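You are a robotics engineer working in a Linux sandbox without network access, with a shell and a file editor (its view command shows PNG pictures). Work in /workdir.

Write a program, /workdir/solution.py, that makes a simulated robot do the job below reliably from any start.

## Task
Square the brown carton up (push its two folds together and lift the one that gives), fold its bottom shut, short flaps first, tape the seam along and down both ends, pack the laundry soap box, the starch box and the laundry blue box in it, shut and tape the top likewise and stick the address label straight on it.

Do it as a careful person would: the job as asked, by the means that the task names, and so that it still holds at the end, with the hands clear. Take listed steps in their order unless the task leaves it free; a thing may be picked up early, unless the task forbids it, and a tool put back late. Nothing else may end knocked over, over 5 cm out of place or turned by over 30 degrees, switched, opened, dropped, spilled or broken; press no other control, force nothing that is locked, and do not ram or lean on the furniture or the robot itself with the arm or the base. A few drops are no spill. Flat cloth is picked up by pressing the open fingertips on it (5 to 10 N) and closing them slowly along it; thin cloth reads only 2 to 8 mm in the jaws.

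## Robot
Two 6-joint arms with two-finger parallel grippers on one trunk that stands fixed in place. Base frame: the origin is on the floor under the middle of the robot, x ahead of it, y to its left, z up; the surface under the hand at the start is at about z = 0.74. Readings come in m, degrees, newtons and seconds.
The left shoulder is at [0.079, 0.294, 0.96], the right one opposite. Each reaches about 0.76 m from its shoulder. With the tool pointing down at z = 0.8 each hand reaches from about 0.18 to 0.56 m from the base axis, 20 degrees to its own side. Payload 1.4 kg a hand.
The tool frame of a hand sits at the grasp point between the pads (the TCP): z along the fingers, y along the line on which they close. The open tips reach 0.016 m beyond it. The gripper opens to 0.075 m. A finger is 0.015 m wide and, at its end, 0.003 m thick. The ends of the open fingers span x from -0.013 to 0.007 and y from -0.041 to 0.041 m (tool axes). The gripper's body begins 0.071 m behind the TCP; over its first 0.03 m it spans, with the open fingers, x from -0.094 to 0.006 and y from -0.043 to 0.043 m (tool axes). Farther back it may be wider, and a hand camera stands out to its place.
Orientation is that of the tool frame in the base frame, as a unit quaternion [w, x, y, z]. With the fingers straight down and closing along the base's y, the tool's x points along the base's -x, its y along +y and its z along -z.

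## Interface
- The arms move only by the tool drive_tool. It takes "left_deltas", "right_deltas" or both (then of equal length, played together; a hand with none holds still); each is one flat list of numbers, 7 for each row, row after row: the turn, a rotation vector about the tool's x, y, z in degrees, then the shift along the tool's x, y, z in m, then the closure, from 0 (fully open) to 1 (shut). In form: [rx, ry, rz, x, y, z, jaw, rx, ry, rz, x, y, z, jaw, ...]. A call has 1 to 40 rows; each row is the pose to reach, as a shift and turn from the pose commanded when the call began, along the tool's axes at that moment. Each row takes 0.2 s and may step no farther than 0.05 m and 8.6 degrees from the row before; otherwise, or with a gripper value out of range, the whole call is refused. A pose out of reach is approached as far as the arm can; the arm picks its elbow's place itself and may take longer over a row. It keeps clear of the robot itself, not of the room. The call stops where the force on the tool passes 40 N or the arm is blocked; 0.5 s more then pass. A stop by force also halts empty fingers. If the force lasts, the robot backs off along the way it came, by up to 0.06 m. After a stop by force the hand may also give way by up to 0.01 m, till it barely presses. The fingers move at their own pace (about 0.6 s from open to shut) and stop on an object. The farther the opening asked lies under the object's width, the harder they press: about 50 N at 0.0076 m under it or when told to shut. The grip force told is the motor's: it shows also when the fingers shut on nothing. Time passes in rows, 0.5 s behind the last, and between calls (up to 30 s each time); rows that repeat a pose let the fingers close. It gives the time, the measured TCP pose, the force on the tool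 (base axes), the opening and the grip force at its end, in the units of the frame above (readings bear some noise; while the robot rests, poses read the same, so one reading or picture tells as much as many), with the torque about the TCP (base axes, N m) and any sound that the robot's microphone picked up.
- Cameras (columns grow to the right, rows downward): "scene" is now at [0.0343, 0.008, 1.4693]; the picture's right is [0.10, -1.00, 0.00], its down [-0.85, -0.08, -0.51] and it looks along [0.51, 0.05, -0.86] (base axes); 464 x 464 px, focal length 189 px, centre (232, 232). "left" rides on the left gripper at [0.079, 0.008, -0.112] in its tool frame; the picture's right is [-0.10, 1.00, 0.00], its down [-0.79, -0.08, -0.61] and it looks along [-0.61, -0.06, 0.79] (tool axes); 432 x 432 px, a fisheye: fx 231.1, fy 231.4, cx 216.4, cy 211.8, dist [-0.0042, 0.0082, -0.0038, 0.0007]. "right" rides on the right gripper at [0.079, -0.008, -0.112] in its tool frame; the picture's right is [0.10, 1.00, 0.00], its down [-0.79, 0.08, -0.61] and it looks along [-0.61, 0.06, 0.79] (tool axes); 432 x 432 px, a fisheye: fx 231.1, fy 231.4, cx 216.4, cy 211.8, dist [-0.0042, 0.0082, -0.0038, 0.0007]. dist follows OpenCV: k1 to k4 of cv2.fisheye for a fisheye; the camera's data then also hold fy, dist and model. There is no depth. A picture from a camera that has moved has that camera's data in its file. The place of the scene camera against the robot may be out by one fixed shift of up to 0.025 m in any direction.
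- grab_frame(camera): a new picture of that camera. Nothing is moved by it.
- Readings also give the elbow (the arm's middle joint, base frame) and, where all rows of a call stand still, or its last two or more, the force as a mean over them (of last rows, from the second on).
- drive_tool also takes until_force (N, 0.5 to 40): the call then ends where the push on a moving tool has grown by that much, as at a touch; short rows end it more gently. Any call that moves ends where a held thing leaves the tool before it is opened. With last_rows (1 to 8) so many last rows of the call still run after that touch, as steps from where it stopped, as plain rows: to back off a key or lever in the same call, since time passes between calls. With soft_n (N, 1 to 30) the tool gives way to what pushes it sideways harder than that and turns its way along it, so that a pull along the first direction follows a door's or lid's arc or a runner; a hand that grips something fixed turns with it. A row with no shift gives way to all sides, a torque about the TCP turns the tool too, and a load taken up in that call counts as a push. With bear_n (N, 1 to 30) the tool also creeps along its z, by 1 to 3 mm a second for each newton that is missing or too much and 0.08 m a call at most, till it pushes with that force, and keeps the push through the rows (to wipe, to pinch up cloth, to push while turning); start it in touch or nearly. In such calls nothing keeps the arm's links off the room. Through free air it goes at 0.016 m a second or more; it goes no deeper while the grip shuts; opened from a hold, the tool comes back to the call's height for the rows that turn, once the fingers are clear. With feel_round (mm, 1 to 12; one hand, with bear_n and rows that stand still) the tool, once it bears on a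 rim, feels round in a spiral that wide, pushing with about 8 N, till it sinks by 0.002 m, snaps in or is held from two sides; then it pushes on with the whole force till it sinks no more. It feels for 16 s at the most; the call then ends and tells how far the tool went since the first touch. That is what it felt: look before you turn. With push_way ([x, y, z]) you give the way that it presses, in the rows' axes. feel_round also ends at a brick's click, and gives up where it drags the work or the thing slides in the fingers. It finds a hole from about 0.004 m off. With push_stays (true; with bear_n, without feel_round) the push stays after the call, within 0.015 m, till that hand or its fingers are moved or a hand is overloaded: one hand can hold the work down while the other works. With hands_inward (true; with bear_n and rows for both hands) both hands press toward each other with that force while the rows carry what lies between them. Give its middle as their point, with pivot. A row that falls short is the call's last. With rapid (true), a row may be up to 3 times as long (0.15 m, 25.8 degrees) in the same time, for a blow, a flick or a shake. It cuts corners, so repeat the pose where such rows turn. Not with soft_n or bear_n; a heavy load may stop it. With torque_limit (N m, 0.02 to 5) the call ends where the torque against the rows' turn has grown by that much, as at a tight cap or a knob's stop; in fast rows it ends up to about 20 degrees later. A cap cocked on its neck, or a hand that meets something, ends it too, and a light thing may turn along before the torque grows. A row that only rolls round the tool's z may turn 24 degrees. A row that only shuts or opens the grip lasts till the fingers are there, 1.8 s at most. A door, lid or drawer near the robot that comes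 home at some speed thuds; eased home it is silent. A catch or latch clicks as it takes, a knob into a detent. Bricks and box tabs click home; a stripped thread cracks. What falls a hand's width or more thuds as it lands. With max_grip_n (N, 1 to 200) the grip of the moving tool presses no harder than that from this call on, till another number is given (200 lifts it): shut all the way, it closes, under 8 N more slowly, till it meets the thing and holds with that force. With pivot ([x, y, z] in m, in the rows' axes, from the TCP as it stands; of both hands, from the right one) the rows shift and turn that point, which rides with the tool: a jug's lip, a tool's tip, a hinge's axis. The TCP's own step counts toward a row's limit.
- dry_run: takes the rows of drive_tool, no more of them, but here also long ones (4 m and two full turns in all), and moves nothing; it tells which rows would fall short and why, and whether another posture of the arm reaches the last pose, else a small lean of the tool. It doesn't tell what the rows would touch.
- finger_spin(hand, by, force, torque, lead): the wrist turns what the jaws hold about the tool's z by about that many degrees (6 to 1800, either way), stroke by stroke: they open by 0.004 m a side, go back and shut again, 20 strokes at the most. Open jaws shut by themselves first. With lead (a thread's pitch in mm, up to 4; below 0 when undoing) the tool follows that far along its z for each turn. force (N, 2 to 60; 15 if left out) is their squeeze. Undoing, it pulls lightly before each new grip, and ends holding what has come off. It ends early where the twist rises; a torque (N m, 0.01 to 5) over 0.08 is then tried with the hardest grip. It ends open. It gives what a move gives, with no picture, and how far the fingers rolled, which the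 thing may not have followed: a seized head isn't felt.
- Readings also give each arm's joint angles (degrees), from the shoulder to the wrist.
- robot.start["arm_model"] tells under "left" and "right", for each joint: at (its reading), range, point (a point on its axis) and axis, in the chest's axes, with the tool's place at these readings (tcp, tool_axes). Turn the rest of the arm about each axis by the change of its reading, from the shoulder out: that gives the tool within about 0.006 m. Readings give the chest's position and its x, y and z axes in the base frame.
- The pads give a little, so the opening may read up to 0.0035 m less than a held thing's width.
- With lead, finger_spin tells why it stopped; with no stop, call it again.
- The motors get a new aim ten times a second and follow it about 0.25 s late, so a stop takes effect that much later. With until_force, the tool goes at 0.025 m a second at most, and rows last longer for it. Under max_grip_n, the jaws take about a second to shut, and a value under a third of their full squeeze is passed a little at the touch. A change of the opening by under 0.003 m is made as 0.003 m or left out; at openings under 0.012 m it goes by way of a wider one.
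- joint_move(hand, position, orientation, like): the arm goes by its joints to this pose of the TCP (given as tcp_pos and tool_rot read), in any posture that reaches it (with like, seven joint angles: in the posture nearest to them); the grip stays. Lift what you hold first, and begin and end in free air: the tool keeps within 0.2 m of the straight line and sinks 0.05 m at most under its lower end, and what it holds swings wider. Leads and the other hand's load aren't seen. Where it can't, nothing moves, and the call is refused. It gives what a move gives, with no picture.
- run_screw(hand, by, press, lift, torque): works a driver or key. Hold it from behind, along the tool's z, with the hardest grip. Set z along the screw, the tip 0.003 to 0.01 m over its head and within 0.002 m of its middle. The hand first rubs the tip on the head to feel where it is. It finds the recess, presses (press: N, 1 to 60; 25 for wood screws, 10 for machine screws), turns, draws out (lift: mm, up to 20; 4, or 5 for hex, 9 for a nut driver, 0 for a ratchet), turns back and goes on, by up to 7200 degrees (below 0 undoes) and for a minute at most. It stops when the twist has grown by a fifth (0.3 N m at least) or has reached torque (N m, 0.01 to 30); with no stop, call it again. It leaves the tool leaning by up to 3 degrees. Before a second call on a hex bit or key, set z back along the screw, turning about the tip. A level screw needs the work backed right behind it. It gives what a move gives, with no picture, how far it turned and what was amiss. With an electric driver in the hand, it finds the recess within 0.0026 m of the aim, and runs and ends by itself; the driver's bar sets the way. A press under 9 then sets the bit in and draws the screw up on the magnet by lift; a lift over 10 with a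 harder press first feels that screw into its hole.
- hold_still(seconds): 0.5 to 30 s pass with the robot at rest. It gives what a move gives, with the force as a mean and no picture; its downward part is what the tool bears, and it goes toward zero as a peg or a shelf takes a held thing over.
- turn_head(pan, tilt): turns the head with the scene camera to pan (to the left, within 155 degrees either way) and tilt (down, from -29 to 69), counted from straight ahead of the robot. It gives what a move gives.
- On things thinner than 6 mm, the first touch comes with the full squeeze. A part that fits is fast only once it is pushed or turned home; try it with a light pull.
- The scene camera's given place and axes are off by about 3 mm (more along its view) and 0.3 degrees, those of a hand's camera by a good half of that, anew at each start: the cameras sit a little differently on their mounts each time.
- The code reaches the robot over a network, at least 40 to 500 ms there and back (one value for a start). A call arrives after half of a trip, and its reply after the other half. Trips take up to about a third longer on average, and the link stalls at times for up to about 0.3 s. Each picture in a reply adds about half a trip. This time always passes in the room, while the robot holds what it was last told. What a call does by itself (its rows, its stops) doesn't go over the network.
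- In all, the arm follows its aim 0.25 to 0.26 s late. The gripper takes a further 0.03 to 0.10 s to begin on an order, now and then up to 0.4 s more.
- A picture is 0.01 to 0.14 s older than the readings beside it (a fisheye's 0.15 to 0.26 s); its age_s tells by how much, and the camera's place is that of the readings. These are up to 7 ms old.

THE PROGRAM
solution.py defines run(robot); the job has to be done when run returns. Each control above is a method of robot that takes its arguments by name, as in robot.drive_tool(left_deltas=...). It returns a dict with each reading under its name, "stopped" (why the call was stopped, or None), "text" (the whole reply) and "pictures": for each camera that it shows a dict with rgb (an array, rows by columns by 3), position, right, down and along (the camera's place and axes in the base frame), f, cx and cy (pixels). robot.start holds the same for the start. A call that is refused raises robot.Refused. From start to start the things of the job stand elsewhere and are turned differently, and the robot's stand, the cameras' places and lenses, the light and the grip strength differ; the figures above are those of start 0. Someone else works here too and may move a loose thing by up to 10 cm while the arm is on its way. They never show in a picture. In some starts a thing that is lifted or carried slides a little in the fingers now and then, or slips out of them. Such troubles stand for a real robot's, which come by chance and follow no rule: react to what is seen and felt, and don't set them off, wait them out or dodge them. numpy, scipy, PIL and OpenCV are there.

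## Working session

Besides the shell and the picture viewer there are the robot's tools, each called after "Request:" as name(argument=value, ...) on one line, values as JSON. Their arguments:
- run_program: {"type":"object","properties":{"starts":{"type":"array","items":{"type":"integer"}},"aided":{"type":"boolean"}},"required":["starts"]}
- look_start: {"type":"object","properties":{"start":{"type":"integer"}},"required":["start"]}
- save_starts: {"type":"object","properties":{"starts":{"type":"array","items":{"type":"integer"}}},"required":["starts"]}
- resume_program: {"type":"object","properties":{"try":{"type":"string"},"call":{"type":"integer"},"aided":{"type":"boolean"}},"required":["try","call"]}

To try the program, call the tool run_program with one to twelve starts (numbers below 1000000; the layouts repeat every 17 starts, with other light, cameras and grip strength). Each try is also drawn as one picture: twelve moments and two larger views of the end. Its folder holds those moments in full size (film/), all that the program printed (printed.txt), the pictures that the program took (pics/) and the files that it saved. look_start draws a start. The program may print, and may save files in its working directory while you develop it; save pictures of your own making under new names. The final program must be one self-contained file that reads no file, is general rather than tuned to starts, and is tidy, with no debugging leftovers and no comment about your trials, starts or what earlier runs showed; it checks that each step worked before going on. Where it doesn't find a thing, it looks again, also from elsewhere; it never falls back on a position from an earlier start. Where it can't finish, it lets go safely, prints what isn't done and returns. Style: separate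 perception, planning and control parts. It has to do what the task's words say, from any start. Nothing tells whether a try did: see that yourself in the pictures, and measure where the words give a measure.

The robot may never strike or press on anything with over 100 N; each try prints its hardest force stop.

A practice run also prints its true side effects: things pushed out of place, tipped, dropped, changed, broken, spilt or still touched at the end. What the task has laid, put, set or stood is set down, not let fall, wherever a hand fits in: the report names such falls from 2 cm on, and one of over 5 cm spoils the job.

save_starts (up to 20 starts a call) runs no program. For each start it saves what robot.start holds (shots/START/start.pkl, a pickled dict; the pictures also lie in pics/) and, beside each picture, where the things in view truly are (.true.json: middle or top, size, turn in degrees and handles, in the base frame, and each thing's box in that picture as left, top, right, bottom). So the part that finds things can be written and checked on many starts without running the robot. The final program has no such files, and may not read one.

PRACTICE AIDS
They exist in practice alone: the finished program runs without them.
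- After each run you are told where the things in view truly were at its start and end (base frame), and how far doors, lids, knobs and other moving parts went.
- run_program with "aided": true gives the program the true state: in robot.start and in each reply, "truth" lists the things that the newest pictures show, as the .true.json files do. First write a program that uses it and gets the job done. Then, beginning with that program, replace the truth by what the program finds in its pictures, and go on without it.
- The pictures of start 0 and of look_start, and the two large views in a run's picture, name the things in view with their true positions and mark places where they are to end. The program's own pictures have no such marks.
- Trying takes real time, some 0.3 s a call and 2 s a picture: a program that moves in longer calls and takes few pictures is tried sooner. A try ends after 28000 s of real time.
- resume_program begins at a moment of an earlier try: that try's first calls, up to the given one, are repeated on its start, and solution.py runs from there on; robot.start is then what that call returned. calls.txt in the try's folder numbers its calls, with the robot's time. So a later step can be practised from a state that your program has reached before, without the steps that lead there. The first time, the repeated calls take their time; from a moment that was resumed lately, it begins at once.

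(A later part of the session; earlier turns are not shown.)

```bash
cd /workdir && cat lib/50_planning.py lib/60_control.py lib/54_places.py
```

```text
# ============================================================================
# Planning: free ways, and the choice among ways to do a thing
# ============================================================================

class Failed(Exception):
    """A step has gone wrong; `thing` is what is then in doubt."""

    def __init__(self, why, thing=None):
        super().__init__(why)
        self.thing = thing


TRUNK = [Block(Pose((0, 0, 0.7)), (0.335, 0.86, 0.325)), Block(Pose((-0.05, 0, 1.0)), (0.09, 0.09, 1.2))]
SHOULDERS = np.array([(0.06, 0.3 * side, z, radius) for side in (1, -1) for z, radius in ((0.88, 0.06), (0.93, 0.062), (0.985, 0.068))])
UNSEEN = Block(Pose((0.6, 0, 0.7)), (0.9, 2, 0.28))   # kept clear of until the table has been looked at
ARM_SWELL = 1.2   # the robot keeps its arms apart as if they were that much thicker
TIPS = 8   # so many of a hand's balls belong to its fingertips
CAMERA = 5   # and so many of the last to its camera
SHUT_HAND, OPEN_HAND = hand_balls(0), hand_balls(FULL_OPENING)


class Room:
    """Blocks and balls to keep clear of."""

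    def __init__(self, blocks, balls=None):
        self.solids, self.balls = Solids(blocks), balls
        self.swell = np.where(np.arange(len(balls)) < len(SHOULDERS), 1.0, ARM_SWELL) if balls is not None else None

    @classmethod
    def of(cls, scene, arm, without=(), balls=None):
        """All that stands in an arm's way, the other arm included unless `balls` stand for it."""
        things = [thing for thing in scene.things() if thing not in without and (arm is None or thing.holder is not arm)]
        blocks = TRUNK + [block for thing in things for block in thing.hull()] + [scene.table or UNSEEN] * (scene.table not in without)
        others = [other.body() for other in scene.arms if arm not in (other, None) and other not in without]
        return cls(blocks, np.vstack([SHOULDERS, *(others if balls is None else [balls])]))

    def gap(self, balls):
        gap = self.solids.gap(balls)
        if self.balls is None:
            return gap
        return min(gap, float((cdist(balls[:, :3], self.balls[:, :3]) - (balls[:, 3:] + self.balls[:, 3]) * self.swell).min()))


def joint_line(a, b, step=4.0):
    return np.linspace(a, b, 2 + int(np.abs(b - a).max() / step))


def find_way(starts, goals, gap_at):
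    """Postures from starts[0] to goals[0] between which the arm keeps well clear, or as clear as at the ends; or None.

    The further starts and goals are postures near them that are worth trying on the way.
    """
    ends = [(end, gap_at(end)) for end in (starts[0], goals[0])]

    def clear(a, b):
        line = joint_line(a, b, 3.0)
        line = [*line[np.argsort(np.abs(np.linspace(-1, 1, len(line))))], *joint_line(*line[:2], 0.5)[1:-1], *joint_line(*line[-2:], 0.5)[1:-1]]
        return all(gap_at(joints) >= min([wanted] + [gap - 0.002 + wanted / 30 * np.abs(joints - end).max() for end, gap in ends]) for joints in line)

    random = np.random.default_rng(0)
    for wanted in (0.03, 0.018, 0.009):
        trees = [[[end]] + [[end, via] for via in vias if clear(end, via)] for end, *vias in (starts, goals)]
        for out, back in sorted(product(*trees), key=lambda pair: len(pair[0]) + len(pair[1])):
            if clear(out[-1], back[-1]):
                return out + back[::-1]
        for attempt in range(250):
            own, other = trees[attempt % 2], trees[1 - attempt % 2]
            branch = own[random.integers(len(own))]
            toward = (other[0][0] - branch[-1]) * random.uniform(0, 0.6) * random.integers(2)
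            via = branch[-1] + toward + random.normal(vec(0, -10, -8, 0, 0, 0), min(8 + attempt / 5, 30)) * random.uniform(0.3, 1)
            via = np.clip(via, JOINT_LOW + 5, JOINT_HIGH - 5)
            if not clear(branch[-1], via):
                continue
            own.append(branch + [via])
            for rest in (other[0], min(other, key=lambda way: np.abs(way[-1] - via).max())):
                if clear(via, rest[-1]):
                    way = own[-1] + rest[::-1]
                    return way[::-1] if attempt % 2 else way
    return None


def escapes(arm, pose):
    """Postures in which the hand has drawn back or risen from a pose."""
    solved = [arm.solve(arm.eased(away)) for away in (pose.backed(0.06), pose.shifted(0.06 * Z), pose.shifted(0.13 * Z))]
    return [joints for joints, margin in solved if margin > 0]


Choice = namedtuple("Choice", "cost arm plan values")
NO_CHOICE = Choice(45.0, None, None, None)


def lack(have, wanted):
    return (1 - min(have, wanted) / wanted) ** 2


def ranked(cost, *values):
    """Values with a cost that grows by `cost` for each step away from the first."""
    return [(cost * abs((value - values[0]) / (values[1] - values[0])), value) for value in values]


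def around(middle, step, count, cost):
    return ranked(cost, middle, *(middle + side * step * i for i in range(1, count + 1) for side in (1, -1)))


def choose(arm, build, room, near=None, hand=SHUT_HAND, best=NO_CHOICE, **ranges):
    """The best plan that `build` makes from the ranked values, judged by the reach and the clearance of its key poses.

    `build` returns a plan and its key poses. `near` is what the fingertips may touch and the rest of the hand may come close to.
    """
    options = [(sum(cost for cost, _ in option), [value for _, value in option]) for option in product(*ranges.values())]
    for cost, values in sorted(options, key=lambda option: option[0]):
        if cost >= best.cost:
            break
        values = dict(zip(ranges, values))
        plan, poses = build(**values)
        if plan is None:
            continue
        postures, margin = [], 99.0
        for pose in poses:
            joints, own_margin = arm.solve(pose)
            postures.append(joints)
            margin = min(margin, own_margin)
            if margin < 0:
                break
        cost += 14 * lack(margin, 15)
        if margin < 0 or cost >= best.cost:
            continue
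        bodies = [arm.balls(joints, hand) for joints in postures]
        cost += 25 * lack(room.gap(np.vstack(bodies)), 0.025)
        if near and cost < best.cost:
            cost += 15 * lack(near.gap(np.vstack([body[TIPS:] for body in bodies])), 0.012)
        if cost < best.cost:
            best = Choice(cost, arm, plan, values)
    return best


def need(choice, what):
    if choice.plan is None:
        raise Failed(f"no hand can {what}")
    return choice


def body_at(arm, poses, hand=SHUT_HAND):
    return np.vstack([arm.balls(arm.solve(pose)[0], hand) for pose in poses])


# ============================================================================
# Control
# ============================================================================

ROW_TIME, MAX_ROWS = 0.2, 40
FULL_GRIP = 200
MAX_TRIM, MAX_LAG = vec(0.8, 1.2, 1.2, 4, 3, 3), vec(1.2, 1.8, 1.8, 4, 3.5, 3.5)
Stop = namedtuple("Stop", "pose opening loads", defaults=(None, ()))


class Hands:
    """Takes the hands through true poses, allowing for their soft joints, and takes the pictures."""

    def __init__(self, robot, scene):
        self.robot, self.scene = robot, scene
        self.aim = {arm: arm.reading for arm in scene.arms}   # the commanded pose
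        self.jaw = {arm: arm.opening for arm in scene.arms}
        self.trim = {arm: np.zeros(6) for arm in scene.arms}   # by how much the joints come to rest short of the command
        self.give = {arm: np.zeros(6) for arm in scene.arms}   # the part of the command that bears loads
        self.heard = ""

    def call(self, name, **arguments):
        try:
            reply = getattr(self.robot, name)(**arguments)
        except self.robot.Refused as refusal:
            raise Failed(f"{name} was refused: {refusal}") from refusal
        if "left_tcp_pos" in reply:
            self.scene.read(reply)
        self.heard = " ".join(re.findall(r"heard: (.*)", reply["text"]))
        return reply

    def picture(self, arm=None):
        camera = arm.name if arm else "scene"
        return View(self.call("grab_frame", camera=camera)["pictures"][camera])

    def look(self, arm=None):
        return self.scene.absorb(self.picture(arm), arm)

    def wait(self, seconds):
        self.call("hold_still", seconds=seconds)

    def play(self, rows, **options):
        """Plays rows {arm: [(commanded pose, opening), ...]}, and keeps track of where the command has got to."""
        while any(rows.values()):
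            deltas, count = {}, min(MAX_ROWS, *map(len, rows.values()))
            for arm, steps in rows.items():
                back = self.aim[arm].inv()
                table = [(*rotvec(back.R @ pose.R), *back(pose.p), np.clip(1 - opening / FULL_OPENING, 0, 1)) for pose, opening in steps[:count]]
                deltas[arm.name + "_deltas"] = np.round(table, 5).ravel().tolist()
            reply = self.call("drive_tool", **deltas, **options)
            shorts = re.findall(r"(left|right) hand out of reach.*?row (\d+).*?short by ([\d.]+) m and ([\d.]+) deg", reply["text"])
            count = min([count, *map(int, re.findall(r"stopped in row (\d+)", reply["text"])), *(int(short[1]) for short in shorts)])
            shorts = {name: vec(float(shift), float(turn)) for name, _, shift, turn in shorts}
            for arm, steps in rows.items():
                before, (asked, self.jaw[arm]) = steps[count - 2][0] if count > 1 else self.aim[arm], steps[count - 1]
                self.aim[arm] = asked.toward(before, min(1.0, np.max(shorts.get(arm.name, 0) / np.maximum(asked.gap(before), (1e-4, 1)))))
            if reply["stopped"]:
                touched = "as much as was asked" in reply["stopped"]
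                for arm in rows if touched else self.scene.arms:
                    self.aim[arm], self.trim[arm], self.give[arm] = arm.reading, np.zeros(6), np.zeros(6)
                if touched:
                    return
                dropped = [thing for arm in rows for thing in self.scene.held_by(arm) if "left the tool" in reply["text"]]
                raise Failed(f"a move was {reply['stopped']}", *dropped[:1])
            if any(np.any(short > (0.008, 4)) for short in shorts.values()):
                raise Failed("a hand could not get to where it was to go")
            rows = {arm: steps[count:] for arm, steps in rows.items()}

    def command(self, arm, stop):
        """The joints to command for a stop."""
        joints = arm.solve(arm.eased(stop.pose))[0]
        weights = [(thing.weight * Z, stop.pose(thing.local.p)) for thing in self.scene.held_by(arm)]
        self.give[arm] = arm.give(joints, [*stop.loads, *weights])
        return np.clip(joints + self.give[arm] + self.trim[arm], JOINT_LOW + 0.5, JOINT_HIGH - 0.5)

    def follow(self, paths, speed=0.08, spin=30.0, **options):
        """Moves hands together along {arm: [pose or Stop, ...]}, in straight pieces."""
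        rows = {arm: [(self.aim[arm], self.jaw[arm])] for arm in paths}
        for stops in zip(*paths.values()):
            stops = {arm: stop if isinstance(stop, Stop) else Stop(stop) for arm, stop in zip(paths, stops)}
            goals = {arm: arm.reading_at(self.command(arm, stop)) for arm, stop in stops.items()}
            shift, turn = np.max([rows[arm][-1][0].gap(goals[arm]) for arm in paths], axis=0)
            count = max(1, math.ceil(max(shift / speed, turn / spin) / ROW_TIME))
            for arm, stop in stops.items():
                pose, opening = rows[arm][-1]
                change = 0.0 if stop.opening is None else stop.opening - opening
                rows[arm] += [(pose.toward(goals[arm], t), opening + t * change) for t in np.arange(1, count + 1) / count]
        self.play({arm: steps[1:] + steps[-1:] for arm, steps in rows.items()}, **options)

    def move(self, arm, *stops, **options):
        self.follow({arm: stops}, **options)

    def touch(self, arm, pose):
        """Creeps toward a pose till the hand meets something."""
        self.move(arm, pose, speed=0.006, until_force=8)

    def grip(self, arm, opening, force=FULL_GRIP):
        self.play({arm: [(self.aim[arm], opening)]}, max_grip_n=force)

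    def lag(self, arm):
        """In free air: by how much the joints are short of the command."""
        return arm.joints_read(self.aim[arm]) - arm.joints - self.give[arm]

    def rest(self, arm):
        self.trim[arm] = np.clip(self.lag(arm), -MAX_TRIM, MAX_TRIM)

    def anchor(self, arm):
        """In free air: if the arm lags more than its joints can trail, the command is not where it was thought to be, and is set anew."""
        if np.any(np.abs(self.lag(arm)) > MAX_LAG):
            SPY.say('resync', arm.name, np.round(self.lag(arm), 1))  # DEV
            self.aim[arm], self.trim[arm], self.give[arm] = arm.reading, np.zeros(6), np.zeros(6)
            with suppress(Failed):
                self.call("joint_move", hand=arm.name, position=arm.reading.p.tolist(), like=np.insert(arm.joints, 2, 0).tolist(),
                          orientation=np.roll(Rotation.from_matrix(arm.reading.R).as_quat(), 1).tolist())
            return True
        return False

    def settle(self, poses, tolerance=0.0015):
        """In free air: brings the hands' fingertips to {arm: pose} exactly."""
        for _ in range(3):
            for arm in poses:
                self.rest(arm)
            paths = {arm: [pose] for arm, pose in poses.items() if norm(arm.pose(TIP) - pose(TIP)) > tolerance}
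            if not paths:
                return
            self.follow(paths)

    def travel(self, arm, pose, opening=None):
        """Takes a hand to a pose through free air."""
        self.anchor(arm)
        self.fly(arm, pose, opening)
        if self.anchor(arm):
            self.fly(arm, pose, opening)

    def fly(self, arm, pose, opening):
        opening = self.jaw[arm] if opening is None else opening
        loads = [carried(thing.local, thing.balls()) for thing in self.scene.held_by(arm)]
        hand = np.vstack([hand_balls(arm.opening), *(loads or [hand_balls(opening)])])
        room = Room.of(self.scene, arm)
        goal, margin = arm.solve(arm.eased(pose))

        def gap_at(joints):
            return room.gap(arm.balls(joints, hand))

        way = margin > 0 and gap_at(goal) > -0.012 and find_way([arm.joints, *escapes(arm, arm.pose)], [goal, *escapes(arm, pose)], gap_at)
        if not way:
            raise Failed(f"the {arm.name} hand finds no clear way")
        postures = np.vstack([way[0], *(joint_line(a, b, 2.0)[1:] for a, b in zip(way, way[1:]))])
        postures += np.linspace(arm.joints_read(self.aim[arm]) - way[0], self.command(arm, Stop(pose)) - goal, len(postures))
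        poses = [arm.reading_at(joints) for joints in postures]
        elapsed = np.cumsum([0] + [max(np.divide(a.gap(b), (0.23, 40))) + 1e-6 for a, b in zip(poses, poses[1:])])
        progress = np.linspace(0, 1, 2 + int(elapsed[-1] / ROW_TIME))[1:]
        postures = np.column_stack([np.interp(progress * elapsed[-1], elapsed, column) for column in postures.T])
        rows = [(arm.reading_at(joints), self.jaw[arm] + t * (opening - self.jaw[arm])) for joints, t in zip(postures, progress)]
        self.play({arm: rows + rows[-1:]})
        self.rest(arm)


# ============================================================================
# Planning: where to work
# ============================================================================

WORK_PLACE, WORK_HEADING = vec(0.41, -0.15), -52
ELBOW_ROOM = 0.18   # no box is to lie nearer to the place of work


def plan_gun_move(scene, goal):
    """The grip, with the camera on the handle's side, by which the gun goes to one of the ranked poses `goal`."""
    def build(goal, tilt):
        grip = handle_grip(0, tilt)
        return (grip, goal), [(pose * grip).backed(back) for pose in (goal, scene.gun.pose) for back in (0, 0.07)]

    room = Room.of(scene, scene.right, (scene.gun, scene.table, scene.left))
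    return need(choose(scene.right, build, room, hand=OPEN_HAND, goal=goal, tilt=ranked(0.5, 15, 25, 5, 35)), "move the tape gun")


def gun_rests(scene):
    """Ranked poses, clear of the work, from which the gun can be taken with the taping grip."""
    room, rests = Room.of(scene, None, (scene.gun, scene.table)), []
    for x, y, yaw in product(np.arange(0.26, 0.58, 0.04), np.arange(-0.74, -0.44, 0.04), range(-180, 180, 15)):
        rest = Pose((x, y, TABLE_Z + scene.gun.height), rot(Z, yaw))
        margin = scene.right.margin(rest * TAPING_GRIP, (rest * TAPING_GRIP).backed(0.07))
        if margin > 5 and table_margin(scene, scene.gun.hull(rest)[1].corners()) > 0.04:
            balls = cover(scene.gun.hull(rest))
            apart = np.linalg.norm(balls[:, :2] - WORK_PLACE, axis=1).min()
            cost = 14 * lack(margin, 15) + 20 * lack(room.gap(balls), 0.09) + 20 * lack(apart - 0.25, 0.1)
            rests.append((cost + 5 * norm(rest.p - scene.gun.pose.p) + rest.gap(scene.gun.pose)[1] / 100, rest))
    return rests


def work_costs(scene, pose, end):
    """The costs of all that is done to that end of the carton at `pose`, one after the other."""
    done = {(BOTTOM, wall): 90 for wall in range(4) if end == TOP}
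    opened = scene.imagine(pose, done)
    half_shut = scene.imagine(pose, {**done, **{(end, wall): 85 for wall in SHORT_WALLS}})
    shut = scene.imagine(pose, {**done, **{(end, wall): 90 for wall in range(4)}})
    yield 14 * lack(scene.right.margin(*(gun_at(seam_of(shut.carton, end), *key) * TAPING_GRIP for key in GUN_KEYS)), 15)
    yield plan_pincer(shut, end).cost
    yield plan_anchor(shut, end).cost
    yield sum(choice.cost for choice in plan_long_flaps(half_shut, end))
    for wall in SHORT_WALLS:
        yield plan_stroke(opened, end, wall).cost
    if end == BOTTOM:
        yield sum(choice.cost for choice in plan_squeeze(shut)[1])
        return
    yield plan_label(shut).cost
    for box in scene.boxes:
        yield plan_packing(opened, box, None, [scene.right]).cost


def plan_work_place(scene, end, plan_getting_there):
    """The choice that `plan_getting_there` gives for the pose at which the work on that end goes best."""
    room, places = Room.of(scene, None, (scene.carton, scene.table)), []
    for dx, dy, turn in product(np.arange(-0.06, 0.09, 0.02), np.arange(-0.12, 0.07, 0.03), (0, 4, -4, 8, -8)):
        pose = standing(WORK_PLACE + (dx, dy), WORK_HEADING + turn, end)
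        base = Block(Pose((*pose.p[:2], TABLE_Z + 0.03), pose.R), (LENGTH, WIDTH, 0))
        cost = 25 * lack(room.gap(cover([base])), 0.06) + 12 * lack(table_margin(scene, base.corners()) + 0.04, 0.06)
        places.append((cost + 20 * math.hypot(dx, dy) + abs(turn) / 4, pose))
    best = Choice(2 * NO_CHOICE.cost, None, None, None)
    for count, (cost, pose) in enumerate(sorted(places, key=lambda place: place[0])):
        if best.cost < max(cost, (24 if end == BOTTOM else 44) + count):
            break
        try:
            for part in work_costs(scene, pose, end):
                cost += part
                if cost > best.cost:
                    break
            else:
                choice = plan_getting_there(scene, end, pose)
                best = min(best, choice._replace(cost=cost + choice.cost), key=lambda choice: choice.cost)
        except Failed:
            continue
    return need(best, "bring the carton to a place of work")
```

```bash
cd /workdir && cat lib/52_moves.py
```

```text
# ============================================================================
# Planning: the moves of the job. A plan gives poses from what is known when it is called.
# ============================================================================


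def tip_on(point, R):
    """The pose with axes R whose shut fingertips stand on the level of `point`."""
    return tool_at(point + (0.007 * abs(R[2, 0]) + 0.003 * abs(R[2, 1])) * Z, R, TIP)


TIP_CORNERS = TIP + np.array(list(product((-0.007, 0.007), (-0.003, 0.003), (0.0,))))


def plan_squaring(scene, last):
    """A corner of a fingertip on each fold of the flat carton; as it opens, the carton is moved to where there is room.

    Returns each hand's choice, whose plan gives the pose and the fold's place for an angle, and the carton's shift.
    """
    carton, start = scene.carton, max(scene.carton.square, FLAT)

    def finger(arm, along, shift, fore, lean, turn, high_lean):
        def axes(outward, turn):
            return rot(Y, turn) @ rot(Z, -arm.side * outward) @ rot(X, -fore) @ frame(-Y, -Z)

        def foremost(R):
            corners = TIP_CORNERS @ R.T
            index = np.argmin(arm.side * corners[:, 0])
            return TIP_CORNERS[index], corners[index, 1] - corners[:, 1].min()

        def at(angle, out=0.0, up=0.0):
            moved, R = carton.pose * Pose(shift * ramp(angle, max(30, start), 88)), axes(np.interp(angle, (12, 75), (lean, high_lean)), turn)
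            corner, height = foremost(R)
            fold = vec(LENGTH / 2, height - CARD, along) if arm.side > 0 else vec(-LENGTH / 2 - WIDTH * cos(angle), WIDTH * sin(angle), along)
            point = moved(fold + vec(arm.side * out, up - WIDTH / 2, 0))
            return tool_at(point, moved.R @ R, corner), point

        if max(foremost(axes(lean, turn + error))[1] for error in (-7, 7)) > 0.0055:
            return None, ()
        if opened.gap(carried((carton.pose * Pose(shift)).inv() * at(90)[0], SHUT_HAND[-CAMERA:])) < 0.01:
            return None, ()
        keys = ((start, 0.012), (start, 0.012, 0.04), (max(start, 45),), (90,), (90, 0.03, 0.03) if arm.side > 0 else (last,))
        return at, (at(*key)[0] for key in keys)

    def place_cost(shift):
        shape, pose = Carton(), carton.pose * Pose(shift)
        shape.values[SQUARE] = last
        crowded = lack(others.gap(cover(shape.blocks(pose))), 0.025)
        remote = lack(pose(-0.12 * Z)[0] - 0.22, 0.1) + lack(pose.p[1] + 0.38, 0.14)
        return 25 * crowded + 15 * norm(shift) + 12 * remote + 25 * (table_margin(scene, pose.p[None]) < 0.04)

    others, table = Room.of(scene, None, (carton, scene.table)), Room([scene.table])
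    opened = Room(scene.imagine(Pose(), {}).carton.blocks())
    shifts = [vec(-slide, 0, ahead) for slide in np.arange(0, 0.14, 0.03) for ahead in np.arange(-0.03, 0.13, 0.03)]
    shifts = sorted(((place_cost(shift), shift) for shift in shifts), key=lambda item: item[0])
    best = (2 * NO_CHOICE.cost, NO_CHOICE, NO_CHOICE)
    for (cost_a, shift), (cost_b, along) in product(shifts[:10], around(0, 0.03, 1, 1.5)):
        cost, choices = cost_a + cost_b, []
        for arm in scene.arms:
            if cost < best[0]:
                choices.append(choose(arm, partial(finger, arm, along, shift), others, table, best=NO_CHOICE._replace(cost=best[0] - cost),
                                      fore=ranked(0.7, 15, 0, 30, 45) + [(2, -15)], turn=ranked(0.0, 0, 15, -15) + [(1.5, 30), (1.5, -30)],
                                      lean=ranked(1.0, 38, 30, 46) + [(5.0, 22)],
                                      high_lean=ranked(1.0, 35, 45, 55, 65) if arm.side > 0 else ranked(1.0, 35, 25, 45)))
                cost += choices[-1].cost
        if cost < best[0] and all(choice.plan for choice in choices):
            best = (cost, *choices, shift)
    return need(best[1], "reach the left fold"), need(best[2], "reach the right fold"), best[3]


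def standing(place, yaw, end):
    """The carton's pose on the table with that end up; with its bottom up it stands on the top flaps."""
    return Pose((*place[:2], TABLE_Z + HEIGHT / 2 + (FLAP if end == BOTTOM else CARD / 2)), frame(end * Z, heading(yaw)))


def swept_cost(scene, poses):
    room = Room.of(scene, None, (scene.carton, scene.table))
    return 25 * lack(room.gap(np.vstack([cover(scene.carton.blocks(pose)) for pose in poses])), 0.02)


def pinch(skew, camera, along, height):
    """The tool in a flap's frame as it pinches the flap: from the free edge at `skew` 0, from an end at 90."""
    return tool_at(vec(along, 0, height), rot(Y, skew) @ frame(-Z, camera * X), vec(0, 0, 0.012))


def upper_wall(carton):
    return max(range(4), key=lambda wall: (carton.pose * carton.wall(wall)[0]).p[2])


Turn = namedtuple("Turn", "entry poses goal")


def plan_turn(scene, end, goal):
    """One hand pinches the upper flap of the lying carton and stands the carton up at `goal`, or half a turn from it."""
    carton, wall = scene.carton, upper_wall(scene.carton)
    start, axis = carton.pose, cross(end * carton.pose.z, Z)
    times, others = np.linspace(0, 1, 11), Room(carton.blocks_but(end, wall))

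    def build(way, camera, skew, bend, ease):
        height = np.interp(abs(skew), (36, 60), (0.035, 0.054))
        grip = pinch(skew, camera, 0, height)
        hanging = min(0.7 * bend + 14, 0) - 6   # the flap's angle as the carton hangs from it
        poses = [pose * carton.flap(end, wall, angle) * grip for pose, angle in zip(way[1:], np.interp(times, (0, ease), (bend, hanging)))]

        def entry(reach=height):
            """The open hand with its tips so far from the flap's crease, and the pinch."""
            held = carton.pose * carton.flap(end, wall, bend) * grip
            flap = carton.pose * carton.flap(end, wall, carton.angle(end, wall))
            return tool_at(flap(reach * Z), held.R, TIP), held

        if others.gap(carried(entry()[0], OPEN_HAND)) < 0.006:
            return None, ()
        return Turn(entry, poses + [way[-1] * carton.flap(end, wall, hanging) * grip], way[-1]), [entry(FLAP + 0.025)[0], *poses[::2], poses[-1]]

    best = NO_CHOICE
    for flip, wait, lift in product((0, 180), (0.0, 0.3, 0.6), (0.025, 0.05)):
        yaw = wrap(yaw_of(goal.x) + flip - yaw_of(rot(axis, 90) @ start.x))
        if abs(yaw) < 130:
            turns = [rot(Z, yaw * ramp(t, wait, 1)) @ rot(axis, 90 * ramp(t, 0, 0.8)) @ start.R for t in times]
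            way = [start] + [carton.resting(start.p + t * (goal.p - start.p), R, lift * ramp(t, 0, 0.2)) for t, R in zip(times, turns)]
            way.append(goal.turned(rot(Z, flip)))
            cost = swept_cost(scene, way[2:]) + 30 * lift
            for arm in scene.arms:
                best = choose(arm, build, Room.of(scene, arm, (carton, *scene.arms)), best=best, way=[(cost, way)], camera=ranked(0, 1, -1),
                              skew=around(0, 12, 6, 0.8), bend=ranked(1.0, -25, -35, -15, -45, -5), ease=ranked(0.2, 0.5, 0.9))
    return need(best, "stand the carton up")


def crease_moment(wall, angle):
    return (0.55 if wall in SHORT_WALLS else 0.8) * math.radians(0.384 * angle + 4.7)


FINGER_BACK = unit((-0.045, 0, -0.05))
STROKE = (0, 10, 20, 30, 41, 52, 62, 72, 80, 90, 100, 110, 118, 126, 134)   # far past shut, since the crease springs back
HALF_SHUT = 44   # a long flap at this angle keeps the short ones down


def plan_stroke(scene, end, wall):
    """The sloping back of the shut fingers rides a short flap down. The plan gives the pose and the load for an angle."""
    carton = scene.carton

    def build(side, along, roll):
        def at(angle):
            hinge, flap = carton.pose * carton.hinge(end, wall), carton.pose * carton.flap(end, wall, angle)
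            tilt = np.interp(angle, (0, 50, 70, 80, 100, 122), (27, 37, 40, 38, 28, 20))
            lap = 0.024 * (angle <= 42 + tilt)
            point = flap(vec(along, -CARD / 2, FLAP - 0.024 + lap))
            force = 1.0 + crease_moment(wall, max(angle, 12)) / max(hinge.inv()(point)[1], 0.017)
            R = rot(hinge.y, side) @ pointing(yaw_of(hinge.y), -tilt, roll)
            return tool_at(point, R, TIP - 0.008 * X + lap * FINGER_BACK), (-force * Z, point)

        return at, (at(angle)[0] for angle in (70, 0, 50, STROKE[-1]))

    best = NO_CHOICE
    for arm in scene.arms[::-1]:
        best = choose(arm, build, Room.of(scene, arm, (carton, *scene.arms)), Room(carton.blocks_but(end, *SHORT_WALLS)), best=best,
                      side=around(0, 8, 3, 0.7), along=around(0, 0.01, 2, 0.8), roll=around(0, 15, 2, 0.7))
    return need(best, "fold a short flap")


def plan_flap_pinch(scene, end, wall, blocks, lasts):
    """The left hand pinches a long flap at its near end, to fold it nearly shut. The plan gives the pose for an angle."""
    carton = scene.carton
    near = -np.sign((carton.pose * carton.hinge(end, wall)).x @ seam_of(carton, end).x)

    def build(skew, last):
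        def at(angle):
            return carton.pose * carton.flap(end, wall, angle) * pinch(near * skew, near, near * 0.074, 0.056)

        start = at(carton.angle(end, wall))
        return at, (at(last), at(HALF_SHUT), start, start.backed(0.05))

    room = Room.of(scene, scene.left, (carton, scene.right))
    return need(choose(scene.left, build, room, Room(blocks), hand_balls(CARD), skew=around(60, 6, 3, 0.4), last=lasts), "pinch a long flap")


def plan_holding(scene, end, wall, balls):
    """The right hand's open fingers hold both short flaps down next to the long flap `wall`. The plan takes the height."""
    carton = scene.carton

    def build(lean, inset, turn):
        def at(height):
            hinge = carton.pose * carton.hinge(end, wall)
            return tool_at(hinge(vec(0, inset, height)), pointing(yaw_of(hinge.y) + turn, lean), TIP - 0.003 * X)

        return at, (at(0), at(0.09))

    room, near = Room.of(scene, scene.right, (carton, scene.left), balls), Room(carton.blocks_but(end, *SHORT_WALLS))
    return need(choose(scene.right, build, room, near, OPEN_HAND, lean=around(15, 5, 2, 1.0), inset=ranked(1.5, 0.04, 0.045, 0.035),
                       turn=around(0, 12, 1, 2.0)), "hold the short flaps")


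def plan_press(scene, end, wall, balls):
    """The right hand's shut fingertips press a half shut long flap down. The plan gives pose and point for an angle."""
    carton = scene.carton

    def build(along, turn, lean):
        def at(angle, up=0.0):
            point = (carton.pose * carton.flap(end, wall, angle))(vec(0, -CARD / 2, 0.05)) + along * seam_of(carton, end).x + up * Z
            R = pointing(yaw_of(-(carton.pose * carton.hinge(end, wall)).y) + turn, lean)
            return tool_at(point, R, TIP + 0.007 * X), point

        return at, (at(90)[0], at(HALF_SHUT, 0.03)[0])

    room = Room.of(scene, scene.right, (carton, scene.left), balls)
    return need(choose(scene.right, build, room, Room(carton.blocks_but(end, wall, *SHORT_WALLS)), along=around(0.025, 0.015, 1, 0.5),
                       turn=around(0, 12, 2, 0.5), lean=around(10, 6, 2, 0.5)), "press a long flap down")


def long_walls(carton):
    """The long wall on the left arm's side, then the other."""
    return sorted(LONG_WALLS, key=lambda wall: -(carton.pose * carton.wall(wall)[0]).p @ seam_of(carton, TOP).y)


def plan_long_flaps(scene, end):
    """The left hand's pinch on each long flap, the right hand's hold on the short flaps and its press on the first long one."""
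    carton, (first, second) = scene.carton, long_walls(scene.carton)
    pinches = (plan_flap_pinch(scene, end, first, carton.blocks_but(end, first, *SHORT_WALLS), ranked(1.0, 76, 70, 64, 58)),
               plan_flap_pinch(scene, end, second, carton.blocks()[:4], ranked(1.5, 78, 74, 70)))
    early = body_at(scene.left, [pinches[0].plan(0), pinches[0].plan(HALF_SHUT + 10)])
    late = body_at(scene.left, [pinches[1].plan(0), *(choice.plan(choice.values["last"]) for choice in pinches)])
    return *pinches, plan_holding(scene, end, second, early), plan_press(scene, end, first, late)


def seam_of(carton, end):
    """A frame on the middle of the shut flaps, with x to the end that is far from the left arm and z up."""
    pose = carton.pose
    return Pose(pose(end * (HEIGHT + CARD) / 2 * Z), frame(Z, pose.x * np.sign(pose.x @ heading(-50))))


def plan_pincer(scene, end):
    """The left hand's fingers press both long flaps down at the near end. The plan gives pose, point and opening as they go from 0 to 1."""
    carton = scene.carton

    def build(tilt, along):
        def at(progress, up=0.0):
            seam = seam_of(carton, end)
            angles = [90 - (1 - progress) * (90 - min(carton.angle(end, wall), 60)) for wall in long_walls(carton)]
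            spots = [(side * (FLAP + CARD / 2 * cos(angle) - 0.058 * sin(angle)), 0.058 * cos(angle) + CARD / 2 * (sin(angle) - 1))
                     for side, angle in zip((1, -1), angles)]
            point = seam(vec(along, *np.mean(spots, axis=0) + (0, up)))
            return tool_at(point, pointing(yaw_of(seam.x), tilt), TIP + 0.002 * X), point, min(spots[0][0] - spots[1][0], FULL_OPENING)

        return at, (at(1)[0], at(0, 0.03)[0])

    room = Room.of(scene, scene.left, (carton, scene.gun, scene.right), gun_sweep(scene, end, GUN_KEYS[:4]))
    return need(choose(scene.left, build, room, hand=hand_balls(0.03), tilt=around(45, 7, 3, 0.5), along=ranked(1.0, -0.055, -0.065, -0.045)),
                "hold the seam")


def plan_touch(scene, arm, balls, **ranges):
    """A pose in which the shut fingertips stand on a point of the carton, with the arm clear of `balls`."""
    def build(point, azimuth, tilt, roll):
        pose = tip_on(point, pointing(azimuth, tilt, roll))
        return pose, (pose, pose.shifted(0.03 * Z))

    room = Room.of(scene, arm, (scene.carton, scene.gun, *scene.arms), balls)
    return need(choose(arm, build, room, Room(scene.carton.blocks()[:4]), **ranges), "press on the carton")


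def plan_view(scene, arms, target, azimuth, elevation, distance):
    """A pose from which the camera of one of the arms sees a point from about that direction."""
    def build(arm, azimuth, elevation, distance, roll, aside):
        sight = -(cos(elevation) * heading(azimuth) + sin(elevation) * Z)
        camera = Pose(target - distance * sight, rot(sight, roll) @ frame(sight, heading(azimuth + 90)) @ rot(X, aside))
        pose = camera * scene.lens[arm].inv()
        return pose, [pose]

    best = NO_CHOICE
    for arm in arms:
        best = choose(arm, partial(build, arm), Room.of(scene, arm, scene.arms), best=best, azimuth=around(azimuth, 20, 2, 1.0),
                      elevation=around(elevation, 12, 2, 1.0), distance=ranked(1.0, distance, distance + 0.04, distance + 0.08),
                      roll=around(0, 45, 4, 0.1), aside=ranked(0.3, -22, -32, -12))
    return need(best, "have a close look")


def gun_at(seam, x, z, lean):
    """The gun's pose with its roller at x, z of the seam's frame, leaning toward the near end."""
    return seam * tool_at(vec(x, 0, z), rot(Y, -lean) @ frame(-Y, -Z), ROLLER)


GUN_KEYS = ((0.135, -0.03, 14), (0.116, -0.045, 11), (0.1, 0.018, 13), (0.025, 0.012, 20), (-0.035, 0.012, 28),
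            (-0.096, 0.012, 42), (-0.12, 0.005, 57), (-0.116, -0.055, 53), (-0.123, -0.06, 38))


def handle_grip(turn, tilt):
    """The tool in the gun's frame, tilted toward the nose; at `turn` 180 the camera rides on the nose's side."""
    return Pose((-0.055, HANDLE.pose.p[1], -0.002), pointing(0, tilt, turn))


TAPING_GRIP = handle_grip(180, 15)


def gun_sweep(scene, end, keys):
    """Balls over the right arm and the gun at these places along the seam."""
    seam, load = seam_of(scene.carton, end), np.vstack([hand_balls(0.02), carried(TAPING_GRIP.inv(), scene.gun.balls())])
    return body_at(scene.right, [gun_at(seam, *key) * TAPING_GRIP for key in keys], load)


def plan_anchor(scene, end):
    """The left hand holds the carton down beside the tape while the gun goes down the near end."""
    seam = seam_of(scene.carton, end)
    points = [(cost, seam(vec(x, 0.054, 0))) for cost, x in ranked(0.5, -0.045, -0.065, -0.02)]
    return plan_touch(scene, scene.left, gun_sweep(scene, end, GUN_KEYS[3:]), point=points, azimuth=around(-100, 10, 3, 0.2),
                      tilt=ranked(0.7, 58, 65, 72), roll=around(0, 45, 1, 0.3))


HANGING = 60   # the angle at which the carton hangs from the two fingertips that lay it over


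def plan_squeeze(scene):
    """A fingertip on each of two opposite walls lifts the carton till it hangs aslant, and rolls it down with its flaps to the robot.

    Returns the carton's way and each hand's choice, whose plan gives the hand's pose for a place in that way.
    """
    carton, start = scene.carton, scene.carton.pose
    best = (2 * NO_CHOICE.cost, None, [NO_CHOICE])
    for (axis, span, depth), (cost_a, yaw), (cost_b, slide) in product(((start.x, LENGTH, WIDTH), (start.y, WIDTH, LENGTH)), around(0, 20, 2, 0.7),
                                                                       ranked(1.0, 0.05, 0.02, 0.08, -0.01)):
        left = axis * np.sign(axis[1])
        ahead = cross(left, Z)
        spot = start.p - 0.011 * Z + 0.045 * rot(left, -HANGING) @ Z
        edge = start.inv()(start.p + (depth / 2 + CARD) * ahead - (HEIGHT / 2 + FLAP) * Z)
        goal = carton.resting(start.p + slide * X, rot(Z, yaw) @ rot(left, 90) @ start.R)
        rolling = [goal.turned(rot(rot(Z, yaw) @ left, angle - 90), goal(edge)) for angle in np.linspace(HANGING, 90, 4)]
        lifting = [carton.resting(start.toward(rolling[0], t).p, rot(Z, yaw * t) @ rot(left, HANGING * t) @ start.R, 0.008) for t in np.linspace(0, 1, 5)]
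        way = [start, *lifting, *rolling]
        cost, choices = cost_a + cost_b + swept_cost(scene, way), []
        for arm in scene.arms:
            def build(inward, dip, camera, outward=arm.side * left, ahead=ahead, spot=spot + arm.side * (span / 2 + CARD) * left, way=way):
                along = cos(dip) * ahead - sin(dip) * Z
                R = frame(cos(inward) * along - sin(inward) * outward, camera * cross(along, outward))

                def at(index, out=0.0):
                    turned = way[min(index, len(way) - 4)].R @ start.R.T
                    return tool_at((way[index] * start.inv())(spot + (out + 0.003 * cos(inward)) * outward), turned @ R, TIP)

                return at, [at(0, 0.03), at(3), at(5), at(len(way) - 1), at(len(way) - 1, 0.03)]

            if cost < best[0]:
                choices.append(choose(arm, build, Room.of(scene, arm, (carton, *scene.arms)), inward=ranked(0.7, 50, 60, 40, 70, 32),
                                      dip=around(45, 15, 4, 0.3), camera=ranked(0, 1, -1)))
                cost += choices[-1].cost + NO_CHOICE.cost * (choices[-1].plan is None)
        if cost < best[0]:
            best = (cost, way, choices)
    return best[1], [need(choice, "lay the carton over") for choice in best[2]]


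BOX_DEPTH, BOX_DROP = 0.012, 0.01
SLOTS = (vec(-0.04, 0.0), vec(0.047, 0.029), vec(0.047, -0.03))


def box_grip(box, turn, tilt):
    """The tool in a box's frame; with a tilt below 0 the camera is raised."""
    return tool_at((box.height - BOX_DEPTH) * Z, pointing(turn, tilt), TIP)


def box_width(box, turn):
    return box.parts()[0].size[1 if turn % 180 == 0 else 0]


Carry = namedtuple("Carry", "grip width above goal")


def plan_packing(scene, box, pose, arms):
    """Takes a box from `pose`, if that is given, to its place in the carton. `above` and `goal` give the box's poses."""
    carton, slot = scene.carton, SLOTS[scene.boxes.index(box)]
    width = box_width(box, 0)

    def inside():
        return Pose(carton.pose.p, seam_of(carton, TOP).R)

    def build(turn, tilt, lean, splay, swing):
        grip, side = box_grip(box, turn, tilt), np.sign(slot[1]) or 1
        R = rot(X, side * lean) @ rot(Z, turn + 180 * (slot[0] > 0) + side * splay)
        level = 1.5 * CARD + BOX_DROP - HEIGHT / 2 + box.height * cos(lean) + width / 2 * abs(sin(lean))
        above = Pose((slot[0], slot[1] / 2, HEIGHT / 2 + FLAP + box.height + 0.02), rot(X, swing) @ R)
        plan = Carry(grip, width, lambda: inside() * above, lambda: inside() * Pose((*slot, level), R))
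        taking = [pose * grip, (pose * grip).backed(0.07), pose.shifted(0.06 * Z) * grip] if pose else []
        if any(walls.gap(carried(key, OPEN_HAND)) < 0.015 for key in taking):
            return None, ()
        return plan, [plan.above().toward(plan.goal(), t) * grip for t in (0, 0.6, 1)] + taking

    best, walls = NO_CHOICE, Room(carton.blocks())
    for arm in arms:
        room, near = Room.of(scene, arm, (box, carton, scene.table, *scene.arms)), Room(carton.blocks() + [scene.table])
        best = choose(arm, build, room, near, hand_balls(width + 0.006), best, turn=ranked(0, 0, 180), tilt=around(-15, 4, 1, 0.3),
                      lean=ranked(0.5, 8, 14, 3) if slot[1] else around(0, 7, 2, 0.7), splay=ranked(1.0, 5, 9) if slot[1] else [(0, 0)],
                      swing=around(0, 12, 1, 1.0))
    return best


def plan_handing_on(scene, box, packing):
    """Takes a box to a free place beside the work; with `packing`, to one from which it goes into the carton as that stands."""
    size, room = box.parts()[0].size, Room.of(scene, None, (box, scene.table))
    spots = [Pose((x, y, box.pose.p[2]), rot(Z, yaw)) for x in np.arange(0.24, 0.52, 0.03) for y in np.arange(-0.15, 0.36, 0.03)
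             for yaw in range(0, 180, 30) if packing or norm(vec(x, y) - WORK_PLACE) > ELBOW_ROOM + 0.05]
    spots = [(10 * norm(spot.p[:2] - (0.36, 0.02)) + 20 * lack(room.gap(cover(box.hull(spot))), 0.05), spot) for spot in spots
             if table_margin(scene, box.hull(spot)[0].corners()) > 0.025]
    best = NO_CHOICE
    for cost, spot in sorted(spots, key=lambda item: item[0])[:60]:
        if packing and cost < best.cost:
            cost += plan_packing(scene, box, spot, scene.arms).cost

        def build(flip, turn, tilt, spot=spot):
            grip, goal = box_grip(box, turn, tilt), spot.turned(rot(Z, flip))
            plan = Carry(grip, box_width(box, turn), lambda: goal.shifted(0.06 * Z), lambda: goal)
            return plan, (box.pose * grip, box.pose.shifted(0.06 * Z) * grip, goal * grip, plan.above() * grip)

        for arm in scene.arms:
            best = choose(arm, build, Room.of(scene, arm, (box, scene.table, *scene.arms)), Room([scene.table]), OPEN_HAND, best,
                          flip=[(cost, 0), (cost, 180)], turn=ranked(0, 0, 180) + [(3, 90), (3, 270)] * int(size[0] < 0.065),
                          tilt=ranked(0.5, 10, 20, 0, 30, -10, 40, 50))
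    return need(best, f"take the {box.name}")


def table_margin(scene, points):
    """How far within the table's edges the points lie."""
    return float(np.min(scene.table.size[:2] / 2 - np.abs(scene.table.pose.inv()(points)[:, :2])))


def label_place(carton):
    """Where the label is to lie: square on the top, with the end that the hand holds toward the robot."""
    return seam_of(carton, TOP) * Pose((0, 0.025, 0.001), rot(Z, -90))


def plan_label(scene):
    """The left hand's pose in the label's frame: one with which it takes the label's free end and lays it on the carton."""
    source, place = scene.feeder.pose * LABEL.pose, label_place(scene.carton)

    def build(yaw, tilt, camera):
        R = frame(cos(tilt) * heading(90 + yaw) - sin(tilt) * Z, camera * heading(yaw))
        grip = tool_at(vec(np.clip(yaw / 30, -1, 1) * 0.022, 0.009 - LABEL.size[1] / 2, 0), R, vec(0, 0, 0.012))
        keys = [source * grip, (source * grip).backed(0.04), place * grip, (place * grip).backed(0.04), (place * grip).shifted(0.07 * Z)]
        return grip, keys

    room = Room.of(scene, scene.left, (scene.feeder, scene.carton, scene.right))
    return need(choose(scene.left, build, room, hand=hand_balls(0.026), yaw=around(0, 15, 3, 1.5), tilt=ranked(2.0, 14, 19, 24, 29),
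                       camera=ranked(0, 1, -1)), "take the label")
```

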